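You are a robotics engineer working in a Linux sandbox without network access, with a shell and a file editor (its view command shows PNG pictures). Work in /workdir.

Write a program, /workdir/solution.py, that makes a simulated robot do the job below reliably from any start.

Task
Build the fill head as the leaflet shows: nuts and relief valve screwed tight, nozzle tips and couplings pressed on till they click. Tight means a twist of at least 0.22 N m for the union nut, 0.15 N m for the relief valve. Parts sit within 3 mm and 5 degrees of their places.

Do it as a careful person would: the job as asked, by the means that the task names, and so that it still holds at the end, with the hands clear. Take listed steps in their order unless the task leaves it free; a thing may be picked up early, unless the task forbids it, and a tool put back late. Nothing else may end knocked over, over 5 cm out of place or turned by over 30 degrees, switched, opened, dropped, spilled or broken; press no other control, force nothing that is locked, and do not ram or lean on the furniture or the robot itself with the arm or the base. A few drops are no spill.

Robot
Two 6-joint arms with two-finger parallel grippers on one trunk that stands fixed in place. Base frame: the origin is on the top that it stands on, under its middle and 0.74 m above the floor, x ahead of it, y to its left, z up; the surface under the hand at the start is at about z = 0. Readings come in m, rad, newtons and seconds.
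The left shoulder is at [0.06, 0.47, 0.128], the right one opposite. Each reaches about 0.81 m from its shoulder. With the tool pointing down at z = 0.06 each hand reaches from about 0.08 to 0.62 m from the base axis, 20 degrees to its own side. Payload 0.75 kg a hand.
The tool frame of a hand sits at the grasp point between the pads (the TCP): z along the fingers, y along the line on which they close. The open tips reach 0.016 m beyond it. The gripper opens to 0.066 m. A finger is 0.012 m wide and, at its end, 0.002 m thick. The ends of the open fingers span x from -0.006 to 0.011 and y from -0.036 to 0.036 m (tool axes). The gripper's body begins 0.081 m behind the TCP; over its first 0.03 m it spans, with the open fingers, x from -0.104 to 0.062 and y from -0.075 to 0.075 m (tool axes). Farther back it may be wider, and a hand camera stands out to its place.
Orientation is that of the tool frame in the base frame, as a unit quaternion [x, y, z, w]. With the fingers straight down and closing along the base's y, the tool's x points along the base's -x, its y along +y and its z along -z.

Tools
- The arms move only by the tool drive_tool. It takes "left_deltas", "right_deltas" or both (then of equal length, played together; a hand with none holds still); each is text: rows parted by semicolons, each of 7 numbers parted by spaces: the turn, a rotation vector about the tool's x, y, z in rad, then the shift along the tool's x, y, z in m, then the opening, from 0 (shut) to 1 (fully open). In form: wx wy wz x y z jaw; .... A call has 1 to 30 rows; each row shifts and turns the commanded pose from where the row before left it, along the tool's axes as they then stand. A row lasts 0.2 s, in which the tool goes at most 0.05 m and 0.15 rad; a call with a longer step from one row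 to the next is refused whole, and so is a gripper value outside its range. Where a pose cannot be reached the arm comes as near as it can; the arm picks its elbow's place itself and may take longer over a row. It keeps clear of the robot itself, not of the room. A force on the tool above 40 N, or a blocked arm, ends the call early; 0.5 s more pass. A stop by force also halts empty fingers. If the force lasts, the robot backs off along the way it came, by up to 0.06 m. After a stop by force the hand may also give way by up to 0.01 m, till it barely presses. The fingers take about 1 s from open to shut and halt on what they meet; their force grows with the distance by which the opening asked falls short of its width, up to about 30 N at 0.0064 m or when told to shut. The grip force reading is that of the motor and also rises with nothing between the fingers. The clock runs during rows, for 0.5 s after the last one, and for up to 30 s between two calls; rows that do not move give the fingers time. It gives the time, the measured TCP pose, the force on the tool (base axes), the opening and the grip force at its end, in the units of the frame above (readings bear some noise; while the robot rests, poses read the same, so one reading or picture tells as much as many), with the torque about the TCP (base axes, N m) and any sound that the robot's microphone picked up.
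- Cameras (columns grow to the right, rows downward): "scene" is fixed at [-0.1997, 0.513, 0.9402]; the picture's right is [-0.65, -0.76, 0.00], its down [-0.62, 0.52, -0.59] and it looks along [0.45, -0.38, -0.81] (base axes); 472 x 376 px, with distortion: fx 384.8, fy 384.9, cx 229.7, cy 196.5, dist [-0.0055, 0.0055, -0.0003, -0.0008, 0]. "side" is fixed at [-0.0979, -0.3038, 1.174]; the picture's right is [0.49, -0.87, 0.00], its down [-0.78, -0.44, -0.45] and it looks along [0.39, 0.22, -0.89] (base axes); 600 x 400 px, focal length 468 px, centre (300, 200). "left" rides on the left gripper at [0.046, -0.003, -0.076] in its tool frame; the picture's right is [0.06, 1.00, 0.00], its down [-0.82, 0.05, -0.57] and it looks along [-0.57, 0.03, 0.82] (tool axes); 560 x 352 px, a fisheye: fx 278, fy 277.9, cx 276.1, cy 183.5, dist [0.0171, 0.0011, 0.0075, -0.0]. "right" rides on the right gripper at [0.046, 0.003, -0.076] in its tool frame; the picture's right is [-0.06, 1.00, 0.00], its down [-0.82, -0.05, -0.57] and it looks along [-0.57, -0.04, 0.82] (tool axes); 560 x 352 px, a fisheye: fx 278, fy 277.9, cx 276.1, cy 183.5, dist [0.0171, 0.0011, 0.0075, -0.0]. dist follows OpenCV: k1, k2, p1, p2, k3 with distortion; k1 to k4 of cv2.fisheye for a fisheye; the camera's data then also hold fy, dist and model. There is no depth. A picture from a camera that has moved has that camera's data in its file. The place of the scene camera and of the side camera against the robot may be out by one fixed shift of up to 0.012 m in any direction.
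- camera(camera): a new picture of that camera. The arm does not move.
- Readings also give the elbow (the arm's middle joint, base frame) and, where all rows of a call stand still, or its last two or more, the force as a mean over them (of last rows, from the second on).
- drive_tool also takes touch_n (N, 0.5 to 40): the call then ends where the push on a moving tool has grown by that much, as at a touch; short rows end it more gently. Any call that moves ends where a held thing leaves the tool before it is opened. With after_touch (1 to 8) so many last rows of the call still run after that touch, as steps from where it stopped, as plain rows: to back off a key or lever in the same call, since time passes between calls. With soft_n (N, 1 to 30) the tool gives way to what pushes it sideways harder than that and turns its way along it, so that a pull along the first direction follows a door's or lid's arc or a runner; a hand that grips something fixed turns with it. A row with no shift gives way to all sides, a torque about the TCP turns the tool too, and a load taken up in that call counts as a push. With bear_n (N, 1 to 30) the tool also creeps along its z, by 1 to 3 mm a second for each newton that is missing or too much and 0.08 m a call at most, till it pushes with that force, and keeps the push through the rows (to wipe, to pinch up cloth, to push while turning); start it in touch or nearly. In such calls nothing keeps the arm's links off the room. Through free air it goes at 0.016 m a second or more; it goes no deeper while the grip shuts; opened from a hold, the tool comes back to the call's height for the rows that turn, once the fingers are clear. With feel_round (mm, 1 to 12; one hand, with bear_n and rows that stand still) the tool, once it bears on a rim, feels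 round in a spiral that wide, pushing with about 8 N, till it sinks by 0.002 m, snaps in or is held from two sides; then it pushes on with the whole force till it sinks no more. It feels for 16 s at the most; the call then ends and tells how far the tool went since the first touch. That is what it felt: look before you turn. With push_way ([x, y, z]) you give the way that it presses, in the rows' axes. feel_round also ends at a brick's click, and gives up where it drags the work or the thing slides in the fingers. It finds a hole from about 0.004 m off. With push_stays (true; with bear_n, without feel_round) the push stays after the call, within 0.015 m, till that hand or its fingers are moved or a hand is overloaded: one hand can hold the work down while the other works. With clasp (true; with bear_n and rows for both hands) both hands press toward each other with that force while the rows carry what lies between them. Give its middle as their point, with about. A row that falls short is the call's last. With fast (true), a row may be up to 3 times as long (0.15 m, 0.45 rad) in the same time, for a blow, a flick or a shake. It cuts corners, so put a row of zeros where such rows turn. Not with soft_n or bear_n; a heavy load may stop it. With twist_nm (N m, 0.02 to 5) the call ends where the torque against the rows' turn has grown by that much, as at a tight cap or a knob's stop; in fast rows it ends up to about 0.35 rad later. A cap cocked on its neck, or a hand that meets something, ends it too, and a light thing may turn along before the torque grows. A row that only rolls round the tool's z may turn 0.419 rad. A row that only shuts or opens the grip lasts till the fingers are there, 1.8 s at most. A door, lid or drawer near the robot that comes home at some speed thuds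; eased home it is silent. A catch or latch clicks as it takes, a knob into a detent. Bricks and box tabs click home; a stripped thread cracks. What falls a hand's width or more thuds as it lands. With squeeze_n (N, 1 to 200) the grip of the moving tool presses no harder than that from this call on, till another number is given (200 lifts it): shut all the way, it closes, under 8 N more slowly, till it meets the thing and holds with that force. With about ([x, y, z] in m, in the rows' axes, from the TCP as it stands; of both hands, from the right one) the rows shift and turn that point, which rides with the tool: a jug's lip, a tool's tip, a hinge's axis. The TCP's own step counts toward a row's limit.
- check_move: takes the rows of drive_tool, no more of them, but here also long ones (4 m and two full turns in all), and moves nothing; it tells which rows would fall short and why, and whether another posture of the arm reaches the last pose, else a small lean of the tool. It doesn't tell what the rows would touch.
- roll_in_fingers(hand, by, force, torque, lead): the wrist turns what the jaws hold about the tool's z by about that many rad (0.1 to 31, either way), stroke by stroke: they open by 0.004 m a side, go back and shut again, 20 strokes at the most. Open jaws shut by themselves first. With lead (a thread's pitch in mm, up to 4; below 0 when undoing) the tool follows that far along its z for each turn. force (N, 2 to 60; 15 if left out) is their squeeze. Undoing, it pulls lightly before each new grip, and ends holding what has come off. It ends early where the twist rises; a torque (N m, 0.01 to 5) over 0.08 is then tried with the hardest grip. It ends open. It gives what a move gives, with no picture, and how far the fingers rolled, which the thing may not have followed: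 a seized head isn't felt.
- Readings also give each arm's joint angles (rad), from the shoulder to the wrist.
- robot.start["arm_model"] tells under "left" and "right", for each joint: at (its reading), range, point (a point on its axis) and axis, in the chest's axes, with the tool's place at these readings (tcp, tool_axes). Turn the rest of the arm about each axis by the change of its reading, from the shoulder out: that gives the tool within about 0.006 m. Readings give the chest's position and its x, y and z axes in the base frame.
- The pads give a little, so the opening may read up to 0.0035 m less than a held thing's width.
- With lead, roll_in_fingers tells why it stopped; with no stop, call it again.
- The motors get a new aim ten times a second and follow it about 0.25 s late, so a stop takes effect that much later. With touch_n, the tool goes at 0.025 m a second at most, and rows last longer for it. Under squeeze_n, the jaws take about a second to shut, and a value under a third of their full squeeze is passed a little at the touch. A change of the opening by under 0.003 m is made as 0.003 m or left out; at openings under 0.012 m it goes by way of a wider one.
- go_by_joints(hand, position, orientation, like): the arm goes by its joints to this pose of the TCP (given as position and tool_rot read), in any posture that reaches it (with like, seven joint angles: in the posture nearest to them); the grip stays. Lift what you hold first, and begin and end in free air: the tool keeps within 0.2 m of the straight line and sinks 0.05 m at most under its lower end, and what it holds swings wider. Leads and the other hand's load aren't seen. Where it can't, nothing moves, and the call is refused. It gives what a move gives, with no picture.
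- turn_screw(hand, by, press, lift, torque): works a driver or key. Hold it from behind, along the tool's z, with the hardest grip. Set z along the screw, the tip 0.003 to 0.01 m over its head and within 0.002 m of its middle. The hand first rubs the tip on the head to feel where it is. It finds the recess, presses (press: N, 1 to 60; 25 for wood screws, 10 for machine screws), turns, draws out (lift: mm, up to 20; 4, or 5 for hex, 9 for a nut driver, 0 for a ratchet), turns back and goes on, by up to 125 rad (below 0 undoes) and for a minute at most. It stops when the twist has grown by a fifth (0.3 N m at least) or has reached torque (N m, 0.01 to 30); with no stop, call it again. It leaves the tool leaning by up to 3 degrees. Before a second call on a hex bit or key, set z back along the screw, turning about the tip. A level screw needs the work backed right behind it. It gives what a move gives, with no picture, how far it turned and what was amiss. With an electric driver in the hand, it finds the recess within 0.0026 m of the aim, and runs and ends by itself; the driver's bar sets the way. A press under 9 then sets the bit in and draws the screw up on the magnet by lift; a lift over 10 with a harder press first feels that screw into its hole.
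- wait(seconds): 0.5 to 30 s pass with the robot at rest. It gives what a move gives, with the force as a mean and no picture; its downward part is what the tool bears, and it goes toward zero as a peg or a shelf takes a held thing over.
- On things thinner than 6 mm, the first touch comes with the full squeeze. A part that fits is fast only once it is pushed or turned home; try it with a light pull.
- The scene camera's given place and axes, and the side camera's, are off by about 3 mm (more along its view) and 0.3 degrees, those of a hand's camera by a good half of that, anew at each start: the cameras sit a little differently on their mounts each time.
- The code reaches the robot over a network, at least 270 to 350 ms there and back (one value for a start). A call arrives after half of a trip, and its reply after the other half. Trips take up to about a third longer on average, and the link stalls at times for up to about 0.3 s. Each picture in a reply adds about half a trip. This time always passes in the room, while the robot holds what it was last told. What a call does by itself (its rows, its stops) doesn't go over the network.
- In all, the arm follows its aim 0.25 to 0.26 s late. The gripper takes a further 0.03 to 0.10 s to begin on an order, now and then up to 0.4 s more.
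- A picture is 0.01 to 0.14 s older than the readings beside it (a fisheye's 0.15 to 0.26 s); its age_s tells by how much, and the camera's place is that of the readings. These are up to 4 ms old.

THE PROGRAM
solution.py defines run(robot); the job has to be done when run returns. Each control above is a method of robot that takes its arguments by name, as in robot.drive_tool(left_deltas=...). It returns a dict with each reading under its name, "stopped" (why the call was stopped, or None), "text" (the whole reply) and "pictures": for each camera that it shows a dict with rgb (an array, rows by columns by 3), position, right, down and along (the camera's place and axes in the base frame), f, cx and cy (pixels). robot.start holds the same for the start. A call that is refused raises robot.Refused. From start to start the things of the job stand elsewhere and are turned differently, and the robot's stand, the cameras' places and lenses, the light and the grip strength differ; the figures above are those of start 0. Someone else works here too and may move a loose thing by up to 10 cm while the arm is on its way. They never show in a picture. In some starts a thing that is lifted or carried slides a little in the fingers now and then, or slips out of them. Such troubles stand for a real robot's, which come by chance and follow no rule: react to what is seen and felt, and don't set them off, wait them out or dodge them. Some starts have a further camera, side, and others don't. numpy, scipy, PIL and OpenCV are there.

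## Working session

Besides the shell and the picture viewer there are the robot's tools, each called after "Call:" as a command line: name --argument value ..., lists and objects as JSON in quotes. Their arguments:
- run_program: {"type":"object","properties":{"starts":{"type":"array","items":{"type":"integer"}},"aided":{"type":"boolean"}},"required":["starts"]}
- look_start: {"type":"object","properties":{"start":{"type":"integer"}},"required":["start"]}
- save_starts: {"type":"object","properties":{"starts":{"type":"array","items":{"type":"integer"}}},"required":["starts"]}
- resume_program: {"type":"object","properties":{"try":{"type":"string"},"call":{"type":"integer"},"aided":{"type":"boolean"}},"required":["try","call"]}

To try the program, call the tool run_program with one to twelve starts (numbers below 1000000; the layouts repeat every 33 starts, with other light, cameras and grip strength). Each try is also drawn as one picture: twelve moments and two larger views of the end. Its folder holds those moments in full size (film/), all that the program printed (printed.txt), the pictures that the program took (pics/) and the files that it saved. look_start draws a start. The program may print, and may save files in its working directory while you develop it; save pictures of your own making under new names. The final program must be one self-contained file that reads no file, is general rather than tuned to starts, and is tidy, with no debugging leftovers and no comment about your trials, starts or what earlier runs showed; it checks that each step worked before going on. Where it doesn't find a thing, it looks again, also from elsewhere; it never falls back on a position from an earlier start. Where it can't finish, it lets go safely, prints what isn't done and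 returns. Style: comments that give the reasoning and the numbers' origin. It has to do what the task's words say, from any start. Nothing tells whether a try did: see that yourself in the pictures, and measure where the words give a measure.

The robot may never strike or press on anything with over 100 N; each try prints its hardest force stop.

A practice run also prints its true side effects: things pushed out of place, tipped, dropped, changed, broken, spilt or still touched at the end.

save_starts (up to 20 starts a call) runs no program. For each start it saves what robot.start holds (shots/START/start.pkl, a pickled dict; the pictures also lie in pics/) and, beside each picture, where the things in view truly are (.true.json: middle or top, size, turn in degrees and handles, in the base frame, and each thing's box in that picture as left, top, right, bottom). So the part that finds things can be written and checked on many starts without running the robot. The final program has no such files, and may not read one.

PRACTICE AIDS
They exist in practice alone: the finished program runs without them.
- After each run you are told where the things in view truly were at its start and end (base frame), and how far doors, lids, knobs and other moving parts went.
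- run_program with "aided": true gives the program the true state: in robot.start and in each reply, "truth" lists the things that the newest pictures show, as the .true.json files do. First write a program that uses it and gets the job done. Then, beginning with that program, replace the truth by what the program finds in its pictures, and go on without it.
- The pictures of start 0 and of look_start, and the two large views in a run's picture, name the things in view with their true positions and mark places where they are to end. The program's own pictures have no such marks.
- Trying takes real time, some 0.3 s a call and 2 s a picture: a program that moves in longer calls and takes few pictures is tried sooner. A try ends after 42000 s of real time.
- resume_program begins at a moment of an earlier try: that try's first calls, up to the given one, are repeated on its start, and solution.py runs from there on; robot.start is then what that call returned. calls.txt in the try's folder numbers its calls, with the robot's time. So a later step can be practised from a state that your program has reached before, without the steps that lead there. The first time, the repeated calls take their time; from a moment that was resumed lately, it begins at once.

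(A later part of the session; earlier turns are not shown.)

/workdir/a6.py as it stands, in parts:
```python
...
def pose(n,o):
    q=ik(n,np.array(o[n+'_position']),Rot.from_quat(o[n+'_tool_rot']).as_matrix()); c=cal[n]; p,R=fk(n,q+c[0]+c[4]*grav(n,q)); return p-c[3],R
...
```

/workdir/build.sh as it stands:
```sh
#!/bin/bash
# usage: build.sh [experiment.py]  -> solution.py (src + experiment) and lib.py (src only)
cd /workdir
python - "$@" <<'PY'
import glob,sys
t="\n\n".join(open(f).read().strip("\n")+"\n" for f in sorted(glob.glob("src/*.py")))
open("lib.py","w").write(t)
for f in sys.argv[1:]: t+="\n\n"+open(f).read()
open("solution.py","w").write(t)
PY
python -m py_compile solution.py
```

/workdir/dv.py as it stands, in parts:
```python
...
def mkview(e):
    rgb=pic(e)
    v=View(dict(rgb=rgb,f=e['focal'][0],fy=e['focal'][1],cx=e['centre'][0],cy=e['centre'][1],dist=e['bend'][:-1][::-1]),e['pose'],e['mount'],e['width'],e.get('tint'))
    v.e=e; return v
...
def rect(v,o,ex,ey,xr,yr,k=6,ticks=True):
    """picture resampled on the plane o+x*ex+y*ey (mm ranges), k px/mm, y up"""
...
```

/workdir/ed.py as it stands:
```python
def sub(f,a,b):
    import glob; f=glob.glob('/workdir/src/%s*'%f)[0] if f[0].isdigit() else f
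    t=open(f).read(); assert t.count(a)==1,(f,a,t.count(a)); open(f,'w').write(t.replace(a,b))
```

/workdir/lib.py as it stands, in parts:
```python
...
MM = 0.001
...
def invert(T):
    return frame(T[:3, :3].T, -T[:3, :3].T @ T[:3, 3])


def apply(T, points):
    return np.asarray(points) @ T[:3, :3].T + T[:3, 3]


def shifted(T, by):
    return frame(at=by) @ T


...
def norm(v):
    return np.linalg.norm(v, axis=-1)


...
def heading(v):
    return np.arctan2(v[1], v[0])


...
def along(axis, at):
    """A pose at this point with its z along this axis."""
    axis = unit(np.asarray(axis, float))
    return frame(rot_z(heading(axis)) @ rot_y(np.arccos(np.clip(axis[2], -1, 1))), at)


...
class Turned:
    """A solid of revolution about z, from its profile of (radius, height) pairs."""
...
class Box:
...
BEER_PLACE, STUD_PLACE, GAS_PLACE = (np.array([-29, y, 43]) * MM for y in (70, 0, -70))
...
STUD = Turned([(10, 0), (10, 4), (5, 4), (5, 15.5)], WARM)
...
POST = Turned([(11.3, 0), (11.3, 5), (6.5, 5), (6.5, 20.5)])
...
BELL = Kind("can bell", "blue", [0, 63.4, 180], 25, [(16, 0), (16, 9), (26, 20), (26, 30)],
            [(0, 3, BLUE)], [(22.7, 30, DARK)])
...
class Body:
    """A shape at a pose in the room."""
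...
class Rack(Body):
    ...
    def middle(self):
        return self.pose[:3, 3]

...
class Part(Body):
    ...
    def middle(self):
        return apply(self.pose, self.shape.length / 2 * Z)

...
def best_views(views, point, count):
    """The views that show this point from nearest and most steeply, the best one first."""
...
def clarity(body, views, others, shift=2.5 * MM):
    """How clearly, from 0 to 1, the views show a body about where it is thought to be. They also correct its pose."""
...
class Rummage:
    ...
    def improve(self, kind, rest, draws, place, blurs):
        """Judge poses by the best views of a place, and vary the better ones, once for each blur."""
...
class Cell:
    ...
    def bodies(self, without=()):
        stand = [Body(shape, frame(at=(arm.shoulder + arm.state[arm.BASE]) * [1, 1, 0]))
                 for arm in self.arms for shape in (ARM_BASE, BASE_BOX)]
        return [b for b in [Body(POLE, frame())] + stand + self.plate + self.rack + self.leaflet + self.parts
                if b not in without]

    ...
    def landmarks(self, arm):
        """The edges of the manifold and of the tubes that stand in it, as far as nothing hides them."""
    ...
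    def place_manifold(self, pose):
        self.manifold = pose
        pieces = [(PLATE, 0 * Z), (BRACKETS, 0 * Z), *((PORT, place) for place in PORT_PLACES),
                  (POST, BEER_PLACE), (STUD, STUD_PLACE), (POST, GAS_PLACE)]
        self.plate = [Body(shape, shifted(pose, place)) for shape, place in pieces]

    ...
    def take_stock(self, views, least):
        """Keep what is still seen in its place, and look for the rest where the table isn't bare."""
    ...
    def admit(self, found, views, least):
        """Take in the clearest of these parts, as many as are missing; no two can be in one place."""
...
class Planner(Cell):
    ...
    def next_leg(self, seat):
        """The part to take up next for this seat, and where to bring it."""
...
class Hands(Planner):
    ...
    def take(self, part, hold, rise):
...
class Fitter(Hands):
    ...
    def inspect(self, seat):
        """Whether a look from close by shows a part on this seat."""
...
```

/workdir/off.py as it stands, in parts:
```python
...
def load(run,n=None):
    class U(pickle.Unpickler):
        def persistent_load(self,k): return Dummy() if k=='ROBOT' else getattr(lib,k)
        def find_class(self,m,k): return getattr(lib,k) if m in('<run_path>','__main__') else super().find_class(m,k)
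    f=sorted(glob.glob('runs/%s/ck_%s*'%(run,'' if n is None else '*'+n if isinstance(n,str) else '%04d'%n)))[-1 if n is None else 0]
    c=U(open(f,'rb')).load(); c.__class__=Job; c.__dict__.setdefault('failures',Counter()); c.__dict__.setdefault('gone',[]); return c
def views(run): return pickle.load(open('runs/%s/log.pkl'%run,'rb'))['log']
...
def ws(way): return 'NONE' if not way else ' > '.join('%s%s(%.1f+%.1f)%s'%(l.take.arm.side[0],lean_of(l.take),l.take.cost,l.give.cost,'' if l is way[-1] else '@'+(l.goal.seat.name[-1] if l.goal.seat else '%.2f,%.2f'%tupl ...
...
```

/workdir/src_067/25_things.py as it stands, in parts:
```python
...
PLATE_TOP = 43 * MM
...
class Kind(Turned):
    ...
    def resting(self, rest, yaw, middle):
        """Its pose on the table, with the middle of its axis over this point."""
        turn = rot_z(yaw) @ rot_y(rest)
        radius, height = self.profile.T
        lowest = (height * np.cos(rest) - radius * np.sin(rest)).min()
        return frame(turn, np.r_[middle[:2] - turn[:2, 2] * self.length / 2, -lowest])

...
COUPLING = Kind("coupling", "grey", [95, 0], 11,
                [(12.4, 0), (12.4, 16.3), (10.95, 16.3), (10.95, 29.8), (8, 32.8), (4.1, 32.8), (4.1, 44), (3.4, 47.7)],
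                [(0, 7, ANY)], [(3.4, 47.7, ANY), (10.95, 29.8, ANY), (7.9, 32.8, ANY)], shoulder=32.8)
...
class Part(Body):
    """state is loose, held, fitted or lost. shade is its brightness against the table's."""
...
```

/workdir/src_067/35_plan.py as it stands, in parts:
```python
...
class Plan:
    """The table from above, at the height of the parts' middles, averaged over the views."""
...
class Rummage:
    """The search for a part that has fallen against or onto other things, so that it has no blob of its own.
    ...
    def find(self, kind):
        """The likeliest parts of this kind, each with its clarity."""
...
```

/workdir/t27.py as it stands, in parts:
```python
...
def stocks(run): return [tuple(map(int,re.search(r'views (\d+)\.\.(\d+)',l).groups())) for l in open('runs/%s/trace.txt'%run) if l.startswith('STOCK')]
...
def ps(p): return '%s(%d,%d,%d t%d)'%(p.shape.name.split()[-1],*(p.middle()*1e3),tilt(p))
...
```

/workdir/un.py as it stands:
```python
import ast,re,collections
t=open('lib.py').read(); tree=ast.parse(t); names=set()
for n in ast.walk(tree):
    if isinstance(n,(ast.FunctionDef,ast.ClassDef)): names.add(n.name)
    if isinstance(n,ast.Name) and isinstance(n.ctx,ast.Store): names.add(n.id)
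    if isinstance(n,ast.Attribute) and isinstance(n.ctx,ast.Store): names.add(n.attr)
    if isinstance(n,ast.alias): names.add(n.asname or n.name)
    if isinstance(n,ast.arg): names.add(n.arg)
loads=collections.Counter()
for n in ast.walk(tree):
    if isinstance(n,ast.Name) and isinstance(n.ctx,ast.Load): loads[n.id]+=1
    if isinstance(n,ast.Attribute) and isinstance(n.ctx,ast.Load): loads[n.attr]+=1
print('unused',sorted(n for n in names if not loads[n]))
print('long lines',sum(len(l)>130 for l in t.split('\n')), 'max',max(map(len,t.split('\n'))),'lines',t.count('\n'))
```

View /workdir/v/m.png

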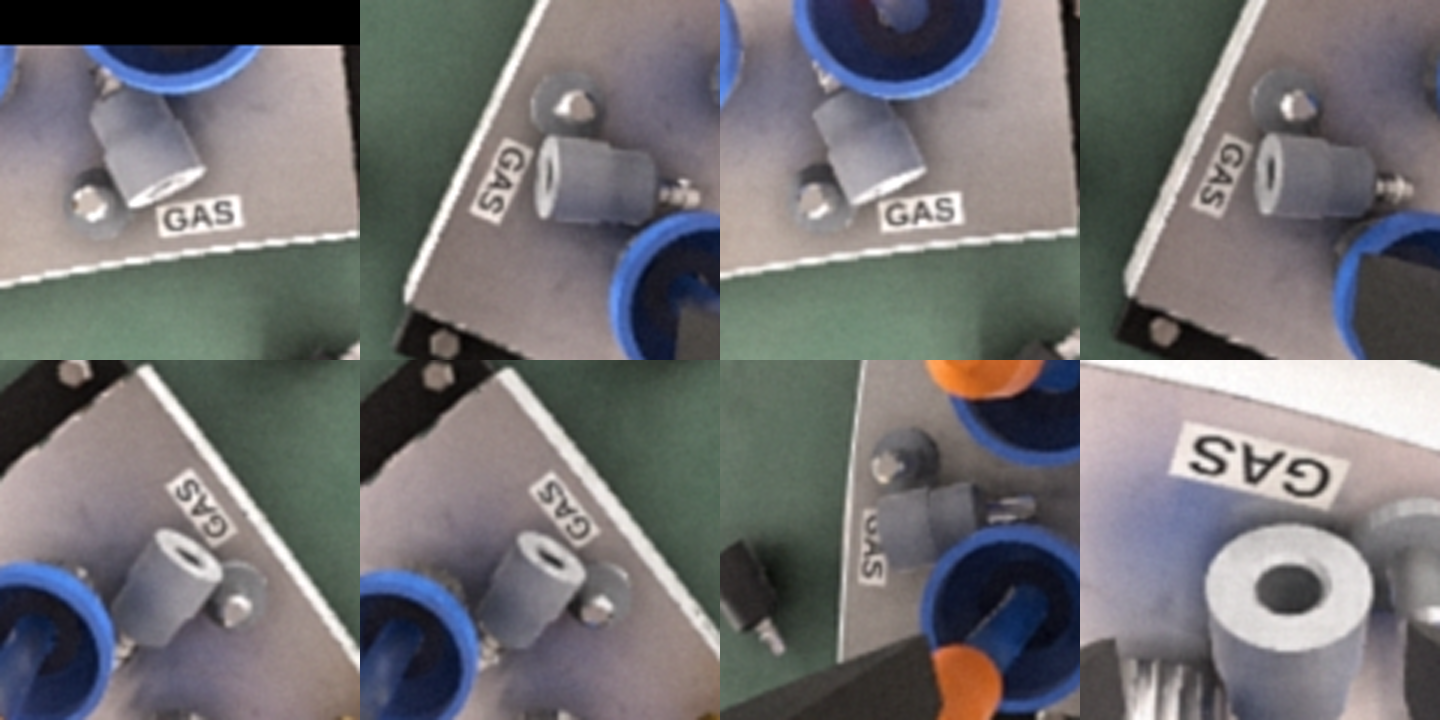

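```bash
cd /workdir && sed -n 12,50p src/25_things.py; sed -n 75,175p src/25_things.py; cat > t83.py <<'EOF'
from t27 import *
run='068_start95'; L=views(run); c=load(run,183); c.parts=[p for p in c.parts if p.state=='fitted']
V=[mkview(L[i]) for i in range(14,85)]; known=c.bodies(); out=[]
print(np.degrees(COUPLING.rests))
for tl,az,x,y in product((105,115,125),(15,25,35),(.300,.304,.308),(-.174,-.170,-.166)):
    p=Part(COUPLING,shifted(COUPLING.resting(np.radians(tl),np.radians(az),np.array([x,y])),PLATE_TOP*Z))
    out.append((clarity(p,V,known),p,tl,az))
for v,p,tl,az in sorted(out,key=lambda e:-e[0])[:6]: print('%.2f'%v,ps(p),tl,az,np.degrees(heading(p.pose[:3,2])), apply(p.pose,COUPLING.skin)[:,2].min())
EOF
python t83.py 2>&1 | tail -8
```

```text
STUD = Turned([(10, 0), (10, 4), (5, 4), (5, 15.5)], WARM)
COLLAR = Turned([(11.3, 0), (11.3, 5)], DARK)
POST = Turned([(11.3, 0), (11.3, 5), (6.5, 5), (6.5, 20.5)])
RACK = Box((-96, -32.5, 0), (96, 32.5, 20.5))
# The leaflet leans back by about 30 degrees on a flat foot; its origin is the middle of its lower edge.
LEAFLET, LEAFLET_FOOT, LEAFLET_LEAN = Box((0, -220, 0), (4, 220, 310)), Box((0, -220, 0), (190, 220, 4)), 0.49
RACK_PLACES = [np.array([x, 0, 10]) * MM for x in (-67.5, -22.5, 22.5, 67.5)]


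class Kind(Turned):
    """A sort of part.

    rests are the angles of its axis from upright at which it can lie. waist is the height (mm)
    on its axis at which it is gripped, and shoulder that at which fingertips can press on it.
    What a picture shows of it are the outlines of some sections, (first corner, last corner,
    colour), and some rims, (radius, height, colour).
    """

    rare_rests = ()     # those that only a fall brings about, and only a close look tells from the others

    def __init__(self, name, hue, rests, waist, profile, sections=(), rims=(), shoulder=0):
        super().__init__(profile)
        self.name, self.hue, self.rests = name, hue, np.radians(rests)
        self.waist, self.shoulder = waist * MM, shoulder * MM
        self.girth = 2 * np.interp(self.waist, *self.profile.T[::-1])
        self.sections = [Turned(profile[first:last + 1], colour) for first, last, colour in sections]
        self.rims = [circle_edge(z * MM * Z, r * MM, colour, max(12, int(3 * r))) for r, z, colour in rims]

    def attitudes(self, count, rare=False):
        """The ways in which it can rest, as (rest, yaw), with so many yaws for each lying one."""
        return [(rest, 2 * np.pi * k / count) for rest in [*self.rests, *self.rare_rests * rare]
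                for k in range(count if np.sin(rest) > 0.1 else 1)]

    def resting(self, rest, yaw, middle):
        """Its pose on the table, with the middle of its axis over this point."""
        turn = rot_z(yaw) @ rot_y(rest)
        radius, height = self.profile.T
        lowest = (height * np.cos(rest) - radius * np.sin(rest)).min()
        return frame(turn, np.r_[middle[:2] - turn[:2, 2] * self.length / 2, -lowest])
        flanks = self.outline(eye)
        return found + [flanks[abs(flanks[:, 5]) > 0.9]]


class Brass(Kind):
    """Its knurled collar shines too unevenly to be placed by; but lying, it stands out from the green table."""

    rare_rests = (np.radians(137),)     # on the edges of its collar and its cap

    def marks(self, eye, lying):
        return [Turned.outline(self, eye) + np.r_[np.zeros(9), WARM]] if lying else super().marks(eye, lying)


class Polished(Kind):
    """Lying, a steel tube mirrors the table with its flanks; its ends tell more, so they count more.

    Its back mirrors the ceiling. That stripe shows from afar, but shifts with the light.
    """

    STRIPE = Turned([(4, 14), (4, 100)], BRIGHT)

    def marks(self, eye, lying):
        found = np.vstack(super().marks(eye, lying))
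        return [found[(abs(found[:, 5]) < 0.99) | (np.arange(len(found)) % (3 if lying else 1) == 0)]]

    def sketch(self, eye, lying):
        stripe = self.STRIPE.outline(eye)
        return np.vstack([self.edges(eye, lying), stripe[abs(stripe[:, 5]) > 0.99]])


TUBE = Polished("fill tube", "grey", [93], 88,
                [(6, 0), (6, 10), (10.5, 10), (10.5, 12.8), (6, 12.8), (6, 100), (5, 101), (4.5, 101), (4.5, 110.7), (3, 112)],
                [(0, 9, ANY)], [(3, 112.05, -BRIGHT)])
NUT = Knurled("union nut", "grey", [0, 90, 180], 12, [(17, 0), (17, 18)], (),
              [(16.2, 18, BRIGHT), (6.6, 18, -BRIGHT), (16.2, 0, BRIGHT), (12, 0, -BRIGHT)])
BELL = Kind("can bell", "blue", [0, 63.4, 180], 25, [(16, 0), (16, 9), (26, 20), (26, 30)],
            [(0, 3, BLUE)], [(22.7, 30, DARK)])
TIP = Kind("nozzle tip", "orange", [90, 0], 10, [(9, 0), (9, 17), (4, 24)],
           [(0, 2, WARM)], [(2.05, 24, -BRIGHT), (4.8, -0.05, -BRIGHT)], shoulder=21)
VALVE = Brass("relief valve", "brass", [90, 0], 20,
              [(9.15, 0), (9.15, 14), (13, 14), (13, 27.5), (12, 28.5), (5.9, 28.5), (5.9, 33.3), (4, 35.6)],
              [(0, 1, WARM), (5, 7, RED)], [(12, 28.55, ANY)])
COUPLING = Kind("coupling", "grey", [95, 0], 11,
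                [(12.4, 0), (12.4, 16.3), (10.95, 16.3), (10.95, 29.8), (8, 32.8), (4.1, 32.8), (4.1, 44), (3.4, 47.7)],
                [(0, 7, ANY)], [(3.4, 47.7, ANY), (10.95, 29.8, ANY), (7.9, 32.8, ANY)], shoulder=32.8)


class Seat:
    """Where a part belongs: place is that of its foot in the manifold's axes.

    Above that, its foot meets the top of what it goes on at entry, and till it is screwed or
    pressed home it stays at rest. twist (N m) is what makes a screwed part tight.
    """

    def __init__(self, name, kind, base, height, entry, rest=0.0, twist=0.0):
        self.name, self.kind, self.place = name, kind, base + height * MM * Z
        self.entry, self.rest, self.twist = entry * MM, rest * MM, twist
        self.pressed = bool(rest and not twist)
        self.brought = self.part = None     # the part that was last brought here; the one known to be on it
        self.done = False


def leaflet_steps():
    """The seats in the leaflet's order. The rack stands on the left, so the far port comes first."""
    ports = list(enumerate(PORT_PLACES, 1))[::-1]
    return [Seat("relief valve", VALVE, STUD_PLACE, 4.3, 11.2, 4.5, 0.15),
            *(Seat(f"fill tube {k}", TUBE, place, 3.5, 10.5) for k, place in ports),
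            *(Seat(f"union nut {k}", NUT, place, 5, 111, 6, 0.22) for k, place in ports),
            *(Seat(f"can bell {k}", BELL, place, 23, 92.5) for k, place in ports),
            *(Seat(f"nozzle tip {k}", TIP, place, 105, 10.5, 7) for k, place in ports),
            Seat("grey coupling on GAS", COUPLING, GAS_PLACE, 5, 15.5, 6),
            Seat("black coupling on BEER", COUPLING, BEER_PLACE, 5, 15.5, 6)]


def block_edges(box, eye):
    """The outline of a bright block on the dark table."""
    found = []
    for across, lengthwise in ((X, Y), (Y, X), (-X, Y), (-Y, X)):
        half, out = box.high @ lengthwise * lengthwise, abs(box.high @ across)
        # A side face that shows may look like the top or mirror the table, so either of its
        # edges may be the clear one; seen at a graze the two can't be told apart.
        graze = (eye @ across - out) / eye[2]
        heights = [box.high[2]] if graze < 0.01 else [] if graze < 0.12 else [box.high[2], box.low[2]]
        if box is PLATE and lengthwise is X:
            heights = [box.high[2]]     # black brackets cover the plate's ends
        for z in heights:
            middle = out * across + z * Z
            found.append(line_edge(middle - half, middle + half, across, BRIGHT, 5 * MM))
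    return np.vstack(found)


PLATE_OUTLINE = block_edges(PLATE, Z)[:, :3]


def manifold_edges(eye):
    """The plate's outline, the ports' dark holes and the black collar, in the manifold's axes."""
    found = [block_edges(PLATE, eye), moved_edges(frame(at=BEER_PLACE), COLLAR.outline(eye - BEER_PLACE, 3 * MM))]
    for place in PORT_PLACES:
        if unit(eye - place)[2] > 0.75:      # from lower down the hole's bright wall fills it
            found.append(circle_edge(place + 13 * MM * Z, 6.25 * MM, DARK, 16))
    return np.vstack(found)
[95.  0.]
0.78 coupling(305,-169,56 t98) 105 15 19.33129344153791 0.044938984494296313
0.77 coupling(305,-169,56 t98) 105 25 19.35445478469918 0.04493088428514006
0.73 coupling(305,-168,56 t99) 105 25 19.225774155499494 0.04436470131632496
0.73 coupling(305,-168,56 t99) 105 15 19.16020524326014 0.044403360710955624
0.73 coupling(305,-168,55 t99) 105 35 19.250454696009193 0.0441842435131817
0.73 coupling(305,-168,56 t99) 105 15 19.194525494729685 0.044344800506563135
```

```bash
cd /workdir && grep -n "def relief" -A14 src/35_plan.py; cat > t83.py <<'EOF'
from t27 import *
run='068_start95'; L=views(run)
_rel=Plan.relief
for new in (0,1):
  Plan.relief=(lambda self,bodies:_rel(self,[b for b in bodies if not (getattr(b,'state','')=='fitted' and b.shape is BELL)])) if new else _rel
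  for a,b in ((14,48),(86,121),(159,194),(268,303)):
    c=load(run,183); c.parts=[p for p in c.parts if p.state=='fitted' or p.shade<0.7]
    V=[mkview(L[i]) for i in range(a,b+1)]; plan=Plan(V,c.bodies(c.leaflet))
    found=sorted(Rummage(plan,V,c.bodies(),c.plate[:2]+c.rack).find(COUPLING),key=lambda e:-e[0])
    print(new,a,*['%.2f %s'%(v,ps(p)[8:]) for v,p in found[:4]],flush=True)
c.admit(found,V,0.44); t=time.time()
try:
    p,leg=c.next_leg(c.seats[17]); print(ps(p),p.shade,ws([leg]),leg.take.opening-leg.take.width,time.time()-t)
except Trouble as e: print(e,time.time()-t)
EOF
python t83.py 2>&1 | tail -12
```

```text
32:    def relief(self, bodies):
33-        """The height of the highest of these bodies over each cell."""
34-        heights = np.zeros(self.seen.shape, np.float32)
35-        for piece in sorted((piece for body in bodies for piece in body.pieces()), key=lambda piece: piece[:, 2].max()):
36-            cv2.fillConvexPoly(heights, cv2.convexHull(self.cells(piece[:, :2])[:, ::-1].copy()), float(piece[:, 2].max()))
37-        return heights
38-
39-    def blobs(self, least):
40-        """The masks of the things in the plan, less their parts that are narrower than least."""
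41-        holes, _ = label(~self.taken)
42-        solid = self.taken | (np.bincount(holes.ravel())[holes] * self.STEP ** 2 < 900 * MM ** 2)
43-        disc = cv2.getStructuringElement(cv2.MORPH_ELLIPSE, (round(least / self.STEP) | 1,) * 2)
44-        labels, count = label(cv2.morphologyEx(np.uint8(solid), cv2.MORPH_OPEN, disc, borderValue=0))
45-        return [blob for k in range(count) if (blob := labels == k + 1).sum() * self.STEP ** 2 > 130 * MM ** 2]
46-
0 14 0.42 (274,-183,66 t0) 0.33 (272,-171,54 t113) 0.32 (151,569,11 t95) 0.32 (151,569,11 t95)
0 86 0.43 (272,-183,66 t0) 0.37 (274,-173,56 t116) 0.34 (273,-174,55 t115) 0.23 (321,66,26 t95)
0 159 0.42 (272,-184,66 t0) 0.38 (274,-174,56 t115) 0.34 (273,-173,56 t115) 0.32 (150,567,11 t95)
0 268 0.45 (274,-185,66 t0) 0.37 (273,-172,55 t112) 0.36 (274,-163,57 t112) 0.24 (308,64,54 t95)
1 14 0.41 (272,-183,66 t0) 0.33 (272,-171,54 t113) 0.32 (151,569,11 t95) 0.32 (151,569,11 t95)
1 86 0.43 (272,-183,66 t0) 0.37 (274,-173,56 t116) 0.34 (273,-174,55 t115) 0.23 (321,66,26 t95)
1 159 0.42 (272,-184,66 t0) 0.34 (273,-173,56 t115) 0.34 (274,-164,57 t112) 0.32 (150,567,11 t95)
1 268 0.45 (274,-185,66 t0) 0.37 (273,-172,55 t112) 0.36 (273,-172,55 t112) 0.25 (309,64,54 t95)
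coupling(274,-185,66 t0) 1.4539872 r-25(2.6+2.1) 0.010000000000000002 0.448103666305542
```

```bash
cd /workdir && sed -n 1,12p src/25_things.py; cat > t84.py <<'EOF'
from t27 import *
ims=[]
for run in ('059_start79','059_start83'):
    L=views(run); c=load(run,'survey'); V=[mkview(L[i]) for i in range(0,50)]
    for y in (-0.07,0.07):
        o=c.manifold[:3,3]+PLATE_TOP*Z
        v=best_views(V,o+[-0.03,y,0],1)[0]
        ims.append(rect(v,o,-Y,X,(-y*1e3-75,-y*1e3+75),(-55,45),5)[...,::-1])
cv2.imwrite('v/m.png',np.vstack([np.hstack([ims[1],ims[0]]),np.hstack([ims[3],ims[2]])]))
EOF
python t84.py 2>&1 | tail -3
```

```text
# --------------------------------------------------------------------------
# The things of the job. A part's z runs along its axis, from the end that
# goes on first. The manifold's origin is on the table, under its middle.
# --------------------------------------------------------------------------

PLATE_TOP = 43 * MM
PLATE = Box((-50, -150, 15), (50, 150, 43))
BRACKETS = Box((-50, -178, 0), (50, 178, 15))
PORT_PLACES = [np.array([22, y, 43]) * MM for y in (105, 35, -35, -105)]
BEER_PLACE, STUD_PLACE, GAS_PLACE = (np.array([-29, y, 43]) * MM for y in (70, 0, -70))
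PORT = Turned([(12, 0), (12, 14)])
STUD = Turned([(10, 0), (10, 4), (5, 4), (5, 15.5)], WARM)
```

View /workdir/v/m.png

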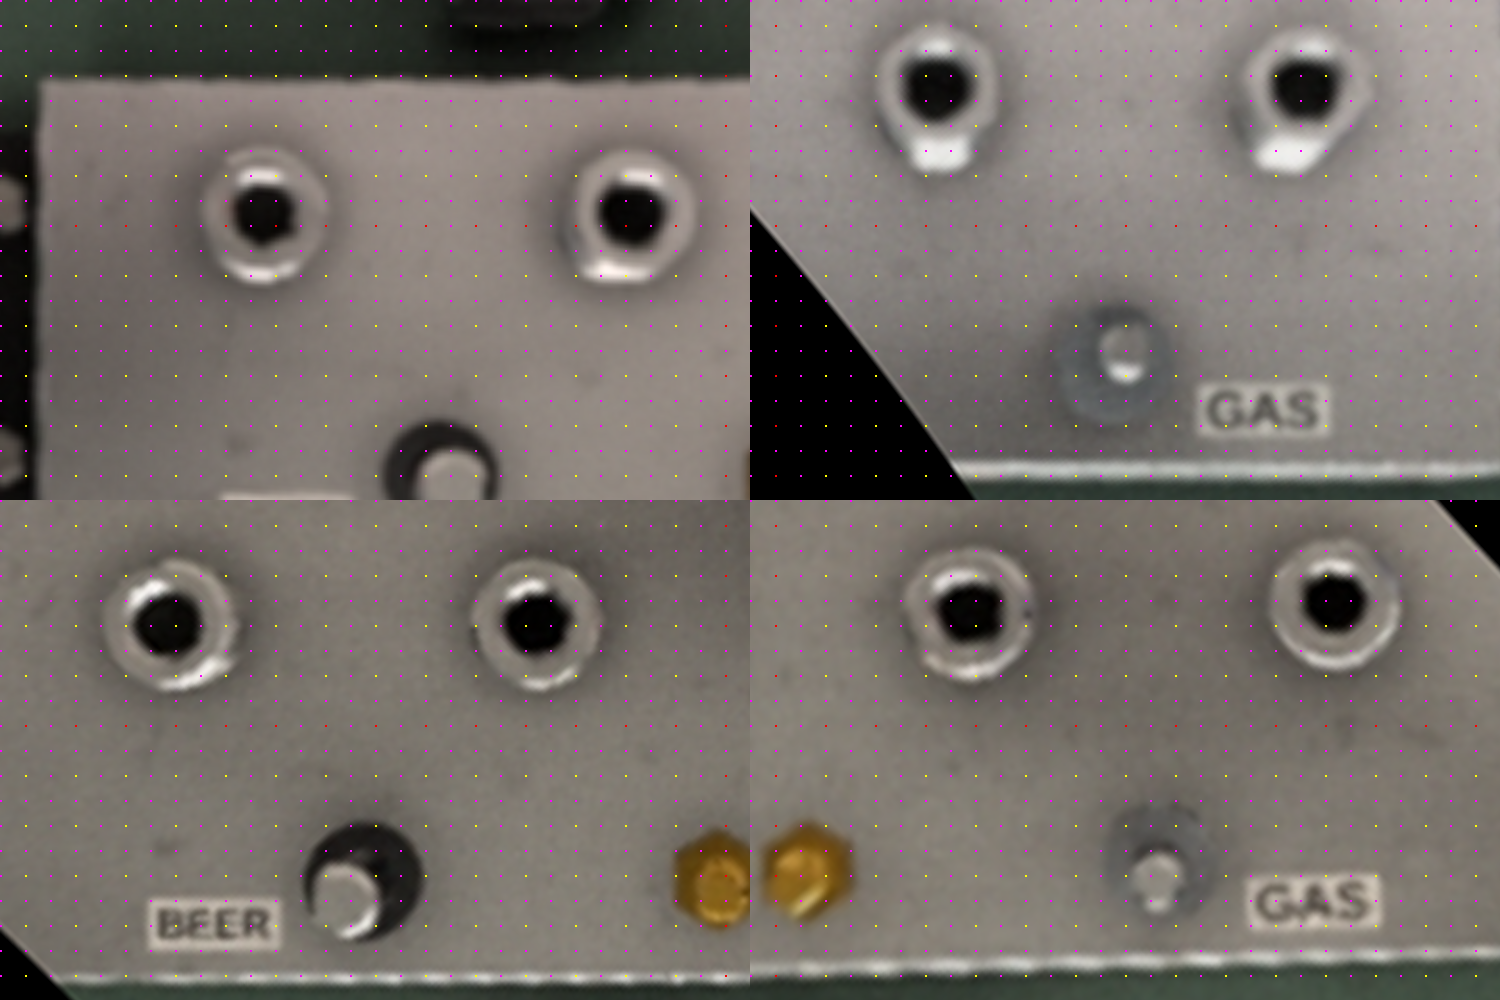

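```bash
cd /workdir && cat > t83.py <<'EOF'
from t27 import *
run='068_start95'; L=views(run)
_rel=Plan.relief; LABEL=Box((-5,-13,0),(5,13,0.2))
new=int(sys.argv[1])
Plan.relief=(lambda self,bodies:_rel(self,[b for b in bodies if not (getattr(b,'state','')=='fitted' and b.shape is BELL)])) if new else _rel
for a,b in ((14,48),(86,121),(159,194),(268,303)):
    c=load(run,183); c.parts=[p for p in c.parts if p.state=='fitted' or p.shade<0.7]
    c.plate+=[Body(LABEL,shifted(c.manifold,np.array([-39,y,43])*MM)) for y in (100,-100)]
    V=[mkview(L[i]) for i in range(a,b+1)]; plan=Plan(V,c.bodies(c.leaflet))
    R=Rummage(plan,V,c.bodies(),c.plate[:2]+c.rack)
    found=sorted(R.find(COUPLING),key=lambda e:-e[0])
    draws=np.array([[.305,-.169,np.radians(19.3)]]*30)+R.rng.normal(0,1,(30,3))*[.001,.001,.03]
    l=R.improve(COUPLING,COUPLING.rests[0],draws,np.array([.305,-.169,.056]),(1,)); l3=R.improve(COUPLING,COUPLING.rests[0],draws,np.array([.305,-.169,.056]),(3,))
    print(new,a,*['%.2f %s'%(v,ps(p)[8:]) for v,p in found[:4]],'| true %.2f %.2f'%(l3.score,l.score),ps(l.part),flush=True)
c.admit([(0.9,Part(COUPLING,along(np.array([np.sin(1.71)*np.cos(.337),np.sin(1.71)*np.sin(.337),np.cos(1.71)]),np.array([.305,-.169,.056])-0.0238*np.array([np.sin(1.71)*np.cos(.337),np.sin(1.71)*np.sin(.337),np.cos(1.71)]))))],V,0.44); t=time.time()
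try:
    p,leg=c.next_leg(c.seats[17]); print(ps(p),p.shade,ws([leg]),leg.take.opening-leg.take.width,time.time()-t)
except Trouble as e: print(e,time.time()-t)
EOF
python t83.py 0 2>&1 | tail -6 & python t83.py 1 2>&1 | tail -6; wait
```

```text
1 14 0.32 (151,569,11 t95) 0.30 (193,565,11 t95) 0.30 (151,569,11 t95) 0.30 (146,561,11 t95) | true 0.42 0.41 coupling(305,-168,54 t95)
1 86 0.30 (274,-170,58 t109) 0.28 (274,-164,57 t104) 0.26 (291,-171,66 t0) 0.22 (328,77,38 t0) | true 0.42 0.41 coupling(306,-168,54 t95)
1 159 0.31 (151,569,11 t95) 0.31 (151,567,11 t95) 0.31 (152,569,11 t95) 0.31 (151,569,11 t95) | true 0.42 0.42 coupling(306,-169,54 t95)
1 268 0.29 (274,-170,60 t112) 0.28 (270,-169,54 t99) 0.24 (308,64,54 t95) 0.24 (316,-224,54 t95) | true 0.41 0.40 coupling(305,-168,54 t95)
coupling(305,-168,55 t97) 1.1305192 r135/315/0.2(6.3+6.3) 0.010000000000000002 0.6570136547088623
0 14 0.32 (151,569,11 t95) 0.30 (193,565,11 t95) 0.30 (151,569,11 t95) 0.30 (146,561,11 t95) | true 0.36 0.25 coupling(303,-169,97 t81)
0 86 0.30 (274,-170,58 t109) 0.28 (274,-164,57 t104) 0.27 (287,-174,71 t0) 0.22 (328,77,38 t0) | true 0.38 0.28 coupling(304,-166,55 t109)
0 159 0.31 (151,569,11 t95) 0.31 (151,567,11 t95) 0.31 (152,569,11 t95) 0.31 (151,569,11 t95) | true 0.35 0.26 coupling(303,-168,97 t81)
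0 268 0.28 (270,-169,54 t99) 0.25 (308,64,54 t95) 0.24 (316,-224,54 t95) 0.23 (291,75,42 t75) | true 0.36 0.27 coupling(303,-170,98 t84)
coupling(305,-168,55 t97) 1.1305192 r135/315/0.2(6.3+6.3) 0.010000000000000002 0.6504311561584473
```

```bash
cd /workdir && cat t61.py; cat > t85.py <<'EOF'
from t27 import *
import inspect
run='068_start95'; L=views(run)
_rel=Plan.relief; LABEL=Box((-5,-13,0),(5,13,0.2))
Plan.relief=(lambda self,bodies:_rel(self,[b for b in bodies if not (getattr(b,'state','')=='fitted' and b.shape is BELL)]))
tile,n1,n2=sys.argv[1:4]
exec(inspect.getsource(lib.Rummage).replace('/ 0.08','/ '+tile).replace('[:16]','[:%s]'%n1).replace('[:8]','[:%s]'%n2),lib.__dict__)
for a,b in ((14,48),(86,121),(159,194),(268,303),(14,84),(159,266)):
    c=load(run,183); c.parts=[p for p in c.parts if p.state=='fitted' or p.shade<0.7]
    c.plate+=[Body(LABEL,shifted(c.manifold,np.array([-39,y,43])*MM)) for y in (100,-100)]
    V=[mkview(L[i]) for i in range(a,b+1)]; plan=Plan(V,c.bodies(c.leaflet)); t=time.time()
    R=lib.Rummage(plan,V,c.bodies(),c.plate[:2]+c.rack); f=R.find(COUPLING)
    found=sorted(enumerate(f),key=lambda e:-e[1][0])
    print(sys.argv[1:],a,len(R.tiles),'%.0fs'%(time.time()-t),*['#%d %.2f %s'%(k,v,ps(p)[8:]) for k,(v,p) in found[:3]],flush=True)
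EOF
python t85.py 0.04 64 64 2>&1 | tail -6 & python t85.py 0.08 64 64 2>&1 | tail -6; wait
```

```text
from t27 import *
sys.path.insert(0,'v'); import oldlib
src=open('v/oldlib.py').read(); ns=dict(vars(lib)); exec(src[src.index('@lru_cache(None)\ndef sketches'):src.index('# ----',src.index('class Rummage'))],ns); Old=ns['Rummage']
for run in sys.argv[1:]:
    c=load(run,'survey'); L=views(run); a,b=stocks(run)[0]; V=[mkview(L[i]) for i in range(a,b+1)]; every=c.parts; out=[]
    for kind in (NUT,TIP,VALVE,COUPLING,BELL):
        gone=min((p for p in every if p.shape is kind),key=lambda p:p.shade); c.parts=[p for p in every if p is not gone]
        plan=Plan(V,c.bodies(c.leaflet)); o=kind.name.split()[-1]
        for cls in (Old,Rummage):
            t=time.time(); F=cls(plan,V,c.bodies(),c.plate[:2]+c.rack).find(kind); dt=time.time()-t
            F=[(v,p) for v,p in F if 0.12<min(norm((p.middle()-a.shoulder)[:2]) for a in c.arms)<.68 and all(b.distance(p.middle()[None])>3*MM for b in c.bodies())]
            right=[norm(p.middle()-gone.middle())<.005 and p.pose[:3,2]@gone.pose[:3,2]>.9 for v,p in F]; near=[norm(p.middle()-gone.middle())<.025 for v,p in F]
            o+=' %.2f/%.2f/%.2f'%(max([v for (v,p),r in zip(F,right) if r],default=0),max([v for (v,p),r,n in zip(F,right,near) if n and not r],default=0),max([v for (v,p),n in zip(F,near) if not n],default=0))
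        out.append(o+' %.0fs'%dt)
    print(run[2:],' | '.join(out),flush=True)
['0.08', '64', '64'] 14 37 33s #3 0.32 (151,569,11 t95) #0 0.30 (193,565,11 t95) #2 0.30 (151,569,11 t95)
['0.08', '64', '64'] 86 35 35s #1 0.30 (274,-170,58 t109) #4 0.28 (274,-164,57 t104) #11 0.27 (290,-239,28 t115)
['0.08', '64', '64'] 159 37 32s #1 0.31 (151,569,11 t95) #0 0.31 (151,567,11 t95) #2 0.31 (152,569,11 t95)
['0.08', '64', '64'] 268 38 32s #2 0.29 (274,-170,60 t112) #0 0.28 (270,-169,54 t99) #21 0.25 (269,-79,23 t0)
['0.08', '64', '64'] 14 40 37s #5 0.29 (334,-239,26 t106) #7 0.27 (287,-173,70 t114) #6 0.27 (285,-170,71 t114)
['0.08', '64', '64'] 159 34 37s #35 0.31 (271,-18,11 t95) #2 0.31 (335,-239,25 t100) #0 0.30 (320,-238,26 t96)
['0.04', '64', '64'] 14 96 39s #2 0.32 (151,569,11 t95) #1 0.30 (151,569,11 t95) #0 0.30 (145,561,11 t95)
['0.04', '64', '64'] 86 93 41s #2 0.31 (274,-170,58 t109) #17 0.28 (273,-173,55 t115) #19 0.27 (274,-170,58 t109)
['0.04', '64', '64'] 159 97 38s #1 0.31 (151,567,11 t95) #3 0.31 (151,567,11 t95) #2 0.31 (151,569,11 t95)
['0.04', '64', '64'] 268 97 42s #2 0.30 (279,-162,56 t119) #6 0.27 (291,-174,58 t113) #1 0.26 (286,66,27 t105)
['0.04', '64', '64'] 14 106 41s #5 0.29 (278,-181,54 t96) #8 0.28 (289,-175,69 t112) #14 0.27 (290,-173,66 t0)
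['0.04', '64', '64'] 159 94 43s #12 0.32 (274,-184,67 t0) #39 0.30 (272,-81,23 t0) #2 0.29 (288,-162,59 t96)
```

```bash
cd /workdir && sed -n '/^class Fit/,$p' src/30_camera.py | head -120; sed -i "s/^tile,n1,n2=sys.argv\[1:4\]/tile,n1,n2,sat=sys.argv[1:5]/; s/.replace('\[:8\]'/.replace('step \/ 20','step \/ '+sat).replace('[:8]'/" t85.py; python t85.py 0.08 16 8 8 2>&1 | tail -6 & python t85.py 0.08 16 8 4 2>&1 | tail -6; wait
```

```text
class Fit:
    """The pose of a model that best explains the picture, given a guess and its spread.

    guess is the model's pose in the camera, covariance that of a twist in the model's axes,
    and edges_from(eye) lists the edges to be seen from a point given in those axes.
    """

    NOISE = 3.0      # grey levels a pixel: a weaker step may be the grain of the picture

    def __init__(self, view, guess, covariance, edges_from, mask=None):
        self.view, self.guess, self.edges_from, self.mask = view, guess, edges_from, mask
        self.prior = np.linalg.inv(covariance)
        self.twist, self.covariance, self.pose = np.zeros(6), covariance, guess
        self.matched, self.share, self.quality, self.merit = 0, 0.0, 0.0, -np.inf
        edges, uv, normals, slopes = self.in_view(guess)
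        self.count = len(edges)
        if len(edges) < 8:
            return
        doubt = np.sqrt(np.percentile(np.einsum("ni,ij,nj->n", slopes, covariance, slopes), 80))
        if doubt < 1.5:
            self.refine(np.zeros(6), (4, 3, 2))
            return
        for start in self.starts(edges, normals, covariance, doubt):
            self.refine(start, (np.clip(doubt, 4, 12), np.clip(doubt / 2, 3, 6), 3, 2, 2))

    def in_view(self, pose):
        """The visible edge samples, their pixels and normals, and how a twist moves them."""
        edges = self.edges_from(invert(pose)[:3, 3])
        uv = self.view.project(apply(pose, edges[:, :3]))
        seen = self.view.shows(uv, self.mask)
        edges, uv = edges[seen], uv[seen]
        points = edges[:, :3]
        flow = (self.view.project(apply(pose, points[:, None] + 1e-5 * np.eye(3))) - uv[:, None]) / 1e-5
        normals = unit(np.einsum("ni,nij->nj", edges[:, 3:6], flow))[:, ::-1] * [1, -1]
        shift = np.einsum("nij,nj->ni", flow, normals)
        side = np.where((shift * edges[:, 6:9]).sum(1, keepdims=True) < 0, -1, 1)
        return edges, uv, normals * side, np.c_[np.cross(points, shift), shift] * side

    @staticmethod
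    def strength(change, colour):
        """How strongly a change of colour (inner minus outer side) is of the wanted kind."""
        return np.where(colour.any(-1), (change * colour).sum(-1), np.maximum(norm(change) / 1.7, change @ NOT_GREEN))

    def starts(self, edges, normals, covariance, doubt, tries=1500):
        """The few best of many poses drawn from the spread, judged on a blurred picture."""
        blur = float(np.clip(doubt / 4, 1, 5))
        image = cv2.GaussianBlur(self.view.rgb, (0, 0), blur)
        every = slice(None, None, max(1, len(edges) // 70))
        edges, normals = edges[every], normals[every]
        twists = np.random.default_rng(0).normal(0, 1.2, (tries, 6)) @ np.linalg.cholesky(covariance).T
        turns = Rotation.from_rotvec(twists[:, :3]).as_matrix()
        uv = self.view.project(apply(self.guess, edges[:, :3] @ turns.transpose(0, 2, 1) + twists[:, None, 3:]))
        step = self.strength(sample(image, uv - blur * normals) - sample(image, uv + blur * normals), edges[:, 9:])
        score = np.where(self.view.shows(uv, self.mask), np.tanh(step / 25), 0.2).sum(1)
        return [np.zeros(6)] + list(twists[np.argsort(-score)[:4]])

    def search(self, uv, normals, colour, reach):
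        """The offset along each normal of the best edge within reach, and its strength."""
        s = np.arange(-round(reach) - 1, round(reach) + 1.1, 0.5)
        line = uv[:, None] + normals[:, None] * s[:, None]
        across = normals[:, None, ::-1] * [1, -1]
        values = sum(sample(self.view.rgb, line + k * across) for k in (-1, 0, 1)) / 3
        change = cv2.GaussianBlur(values[:, :-2] - values[:, 2:], (5, 1), 1.0)
        step, s, k = self.strength(change, colour[:, None]), s[1:-1], np.arange(len(uv))
        peak = (step[:, 1:-1] >= step[:, :-2]) & (step[:, 1:-1] > step[:, 2:])
        merit = np.sqrt(np.maximum(step[:, 1:-1], 0)) * peak * np.exp(-0.5 * (s[1:-1] / reach) ** 2)
        i = merit.argmax(1) + 1
        before, top, after = step[k, i - 1], step[k, i], step[k, i + 1]
        fine = np.clip(0.5 * (before - after) / np.minimum(before - 2 * top + after, -1e-6), -1, 1)
        return s[i] + 0.5 * fine, top * peak[k, i - 1]

    def refine(self, twist, reaches):
        pose = self.guess @ from_twist(twist)
        for reach in reaches:
            edges, uv, normals, slopes = self.in_view(pose)
            if len(edges) < 8:
                return
            offset, step = self.search(uv, normals, edges[:, 9:], reach)
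            # Samples scatter by 0.3 pixel, and neighbours share their errors.
            trust = np.clip(step / self.NOISE - 1, 0, 1) / (0.3 ** 2 * (1 + len(edges) / 25))
            move = np.zeros(6)
            for softness in np.geomspace(reach, max(0.9, reach / 4), 5):
                weight = trust / (1 + ((offset - slopes @ move) / softness) ** 2) ** 2
                information = slopes.T @ (slopes * weight[:, None]) + self.prior
                move = np.linalg.solve(information, slopes.T @ (weight * offset) - self.prior @ twist)
            pose = pose @ from_twist(move)
            twist = to_twist(invert(self.guess) @ pose)
        miss = offset - slopes @ move
        quality = np.tanh(step / (3 * self.NOISE)) * np.exp(-0.5 * (miss / 0.7) ** 2)
        merit = (quality - 0.25).sum() - 0.5 * twist @ self.prior @ twist
        if merit > self.merit:
            good = (abs(miss) < 1) & (step > 1.5 * self.NOISE)
            self.merit, self.matched, self.share, self.quality = merit, good.sum(), good.mean(), quality.mean()
            self.twist, self.pose, self.covariance = twist, pose, np.linalg.inv(information)

    def correct(self, covariance, sensitivity=np.eye(6)):
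        """The change and the new covariance of a state that had this share in the guess and its spread."""
        gain = covariance @ sensitivity.T @ self.prior
        return gain @ self.twist, covariance - gain @ (np.linalg.inv(self.prior) - self.covariance) @ gain.T

    def surprise(self):
        """How many standard deviations the pose found lies from the guess."""
        return np.sqrt(self.twist @ self.prior @ self.twist)


['0.08', '16', '8', '8'] 14 37 10s #3 0.39 (151,569,11 t95) #2 0.38 (152,569,11 t95) #0 0.38 (191,565,11 t95)
['0.08', '16', '8', '8'] 86 35 11s #0 0.36 (285,-166,71 t114) #1 0.36 (287,-184,66 t0) #2 0.35 (287,-161,59 t95)
['0.08', '16', '8', '8'] 159 37 10s #0 0.39 (191,566,11 t95) #1 0.38 (151,567,11 t95) #2 0.38 (151,567,11 t95)
['0.08', '16', '8', '8'] 268 38 11s #0 0.38 (290,-174,69 t111) #1 0.34 (299,-182,66 t0) #2 0.32 (289,-166,59 t95)
['0.08', '16', '8', '8'] 14 40 12s #1 0.38 (292,-181,66 t0) #0 0.37 (287,-173,69 t120) #2 0.33 (148,579,11 t95)
['0.08', '16', '8', '8'] 159 34 12s #0 0.39 (287,-174,72 t115) #4 0.37 (289,-183,67 t0) #1 0.35 (288,-162,59 t96)
['0.08', '16', '8', '4'] 14 37 10s #2 0.44 (151,569,11 t95) #3 0.44 (151,569,11 t95) #0 0.44 (189,565,11 t95)
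['0.08', '16', '8', '4'] 86 35 11s #1 0.42 (286,-186,66 t0) #2 0.42 (288,-160,73 t114) #0 0.41 (287,-168,71 t121)
['0.08', '16', '8', '4'] 159 37 11s #0 0.45 (183,570,11 t95) #3 0.43 (152,569,11 t95) #2 0.43 (151,567,11 t95)
['0.08', '16', '8', '4'] 268 38 12s #0 0.40 (294,-162,72 t115) #1 0.38 (325,-226,54 t95) #2 0.35 (301,-207,54 t95)
['0.08', '16', '8', '4'] 14 40 13s #0 0.42 (294,-197,54 t95) #1 0.40 (288,-162,73 t112) #2 0.37 (133,577,11 t95)
['0.08', '16', '8', '4'] 159 34 12s #0 0.46 (286,-169,71 t114) #1 0.43 (287,-174,72 t115) #2 0.39 (321,64,54 t95)
```

```bash
cd /workdir && grep -n "\.plate\b" src/*.py | cut -c1-170; cat > e32.py <<'EOF'
from ed import sub
sub('25', '''PORT = Turned([(12, 0), (12, 14)])
''', '''LABEL, LABEL_PLACES = Box((-5, -13, 0), (5, 13, 0.2)), [np.array([-39, y, 43]) * MM for y in (100, -100)]
PORT = Turned([(12, 0), (12, 14)])
''')
sub('50', '''(POST, BEER_PLACE), (STUD, STUD_PLACE), (POST, GAS_PLACE)]''',
          '''(POST, BEER_PLACE), (STUD, STUD_PLACE), (POST, GAS_PLACE), *((LABEL, place) for place in LABEL_PLACES)]''')
EOF
python e32.py && ./build.sh && python un.py 2>/dev/null; cat > t86.py <<'EOF'
from t27 import *
for run in sys.argv[1:]:
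    c=load(run,'survey'); L=views(run); a,b=stocks(run)[0]; V=[mkview(L[i]) for i in range(a,b+1)]; ref=c.parts; n=[]
    for k in range(2):
        if k: c.place_manifold(c.manifold)
        arm=c.arms[0]; arm.held=None
        n.append(sum(len(c.landmarks(arm)(apply(invert(c.manifold),v.pose[:3,3]))) for v in V))
    c.parts=[]; c.rack=[]; c.take_stock(V,.44)
    bad=[ps(p) for p in c.parts if not any(q.shape is p.shape and norm(q.middle()-p.middle())<.003 and q.pose[:3,2]@p.pose[:3,2]>.98 for q in ref)]
    print(run,len(c.plate),'landmarks',n,'parts',len(ref),len(c.parts),bad,flush=True)
EOF
python t86.py 059_start79 059_start80 059_start81 059_start83 2>&1 | tail -4 & python t86.py 059_start85 059_start86 059_start87 062_start97 2>&1 | tail -4; wait; grep -n "def unhidden" -A16 src/*.py
```

```text
src/50_cell.py:27:        self.plate, self.parts, self.rack, self.seats = [], [], [], leaflet_steps()
src/50_cell.py:36:        return [b for b in [Body(POLE, frame())] + stand + self.plate + self.rack + self.leaflet + self.parts
src/50_cell.py:78:        near = [b for b in self.bodies(self.plate[:6] + self.leaflet) if norm(b.pose[:2, 3] - self.manifold[:2, 3]) < 0.3]
src/50_cell.py:83:                                        self.manifold, [body for body in near if body is not seat.part] + self.plate[:1]))
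src/50_cell.py:127:        self.plate = [Body(shape, shifted(pose, place)) for shape, place in pieces]
src/50_cell.py:236:            for value, part in Rummage(plan, views, self.bodies(), self.plate[:2] + self.rack).find(kind):
src/60_hands.py:55:        mask = view.without(view.lit, view.cover([body.skin() for body in self.plate if body.shape is PORT and kind is TUBE]))
src/60_hands.py:134:        near = [b for b in self.bodies([part, *self.plate]) if b.distance(part.middle()[None])[0] < 0.12]
unused ['_']
long lines 0 max 129 lines 2365
059_start85 11 landmarks [6682, 6682] parts 19 19 []
059_start86 11 landmarks [6634, 6634] parts 19 19 []
059_start87 11 landmarks [6680, 6680] parts 19 19 []
062_start97 11 landmarks [6672, 6672] parts 19 19 []
059_start79 11 landmarks [6663, 6663] parts 19 19 []
059_start80 11 landmarks [6442, 6442] parts 19 19 []
059_start81 11 landmarks [6574, 6574] parts 19 19 []
059_start83 11 landmarks [7192, 7192] parts 19 19 []
src/25_things.py:242:def unhidden(edges_from, pose, bodies, grow=1.5 * MM):
src/25_things.py-243-    """The edges of a model at this pose, less those behind or right beside these bodies."""
src/25_things.py-244-    def visible(eye):
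src/25_things.py-245-        edges = edges_from(eye)
src/25_things.py-246-        eye, points = apply(pose, eye), apply(pose, edges[:, :3])
src/25_things.py-247-        points = points + unit(eye - points) * 3 * grow
src/25_things.py-248-        hidden = np.zeros(len(edges), bool)
src/25_things.py-249-        for body in bodies:
src/25_things.py-250-            hidden |= body.blocks(eye, points, grow)
src/25_things.py-251-        return edges[~hidden]
src/25_things.py-252-    return visible
```

```bash
cd /workdir && ./build.sh && cmp solution.py lib.py && cp -r src src_069 && cp solution.py final_069.py && rm -rf runs/063_*/pics runs/068_*/pics; df -h . | tail -1
```

```text
/dev/vda        252G  5.2G   77G   7% /
```

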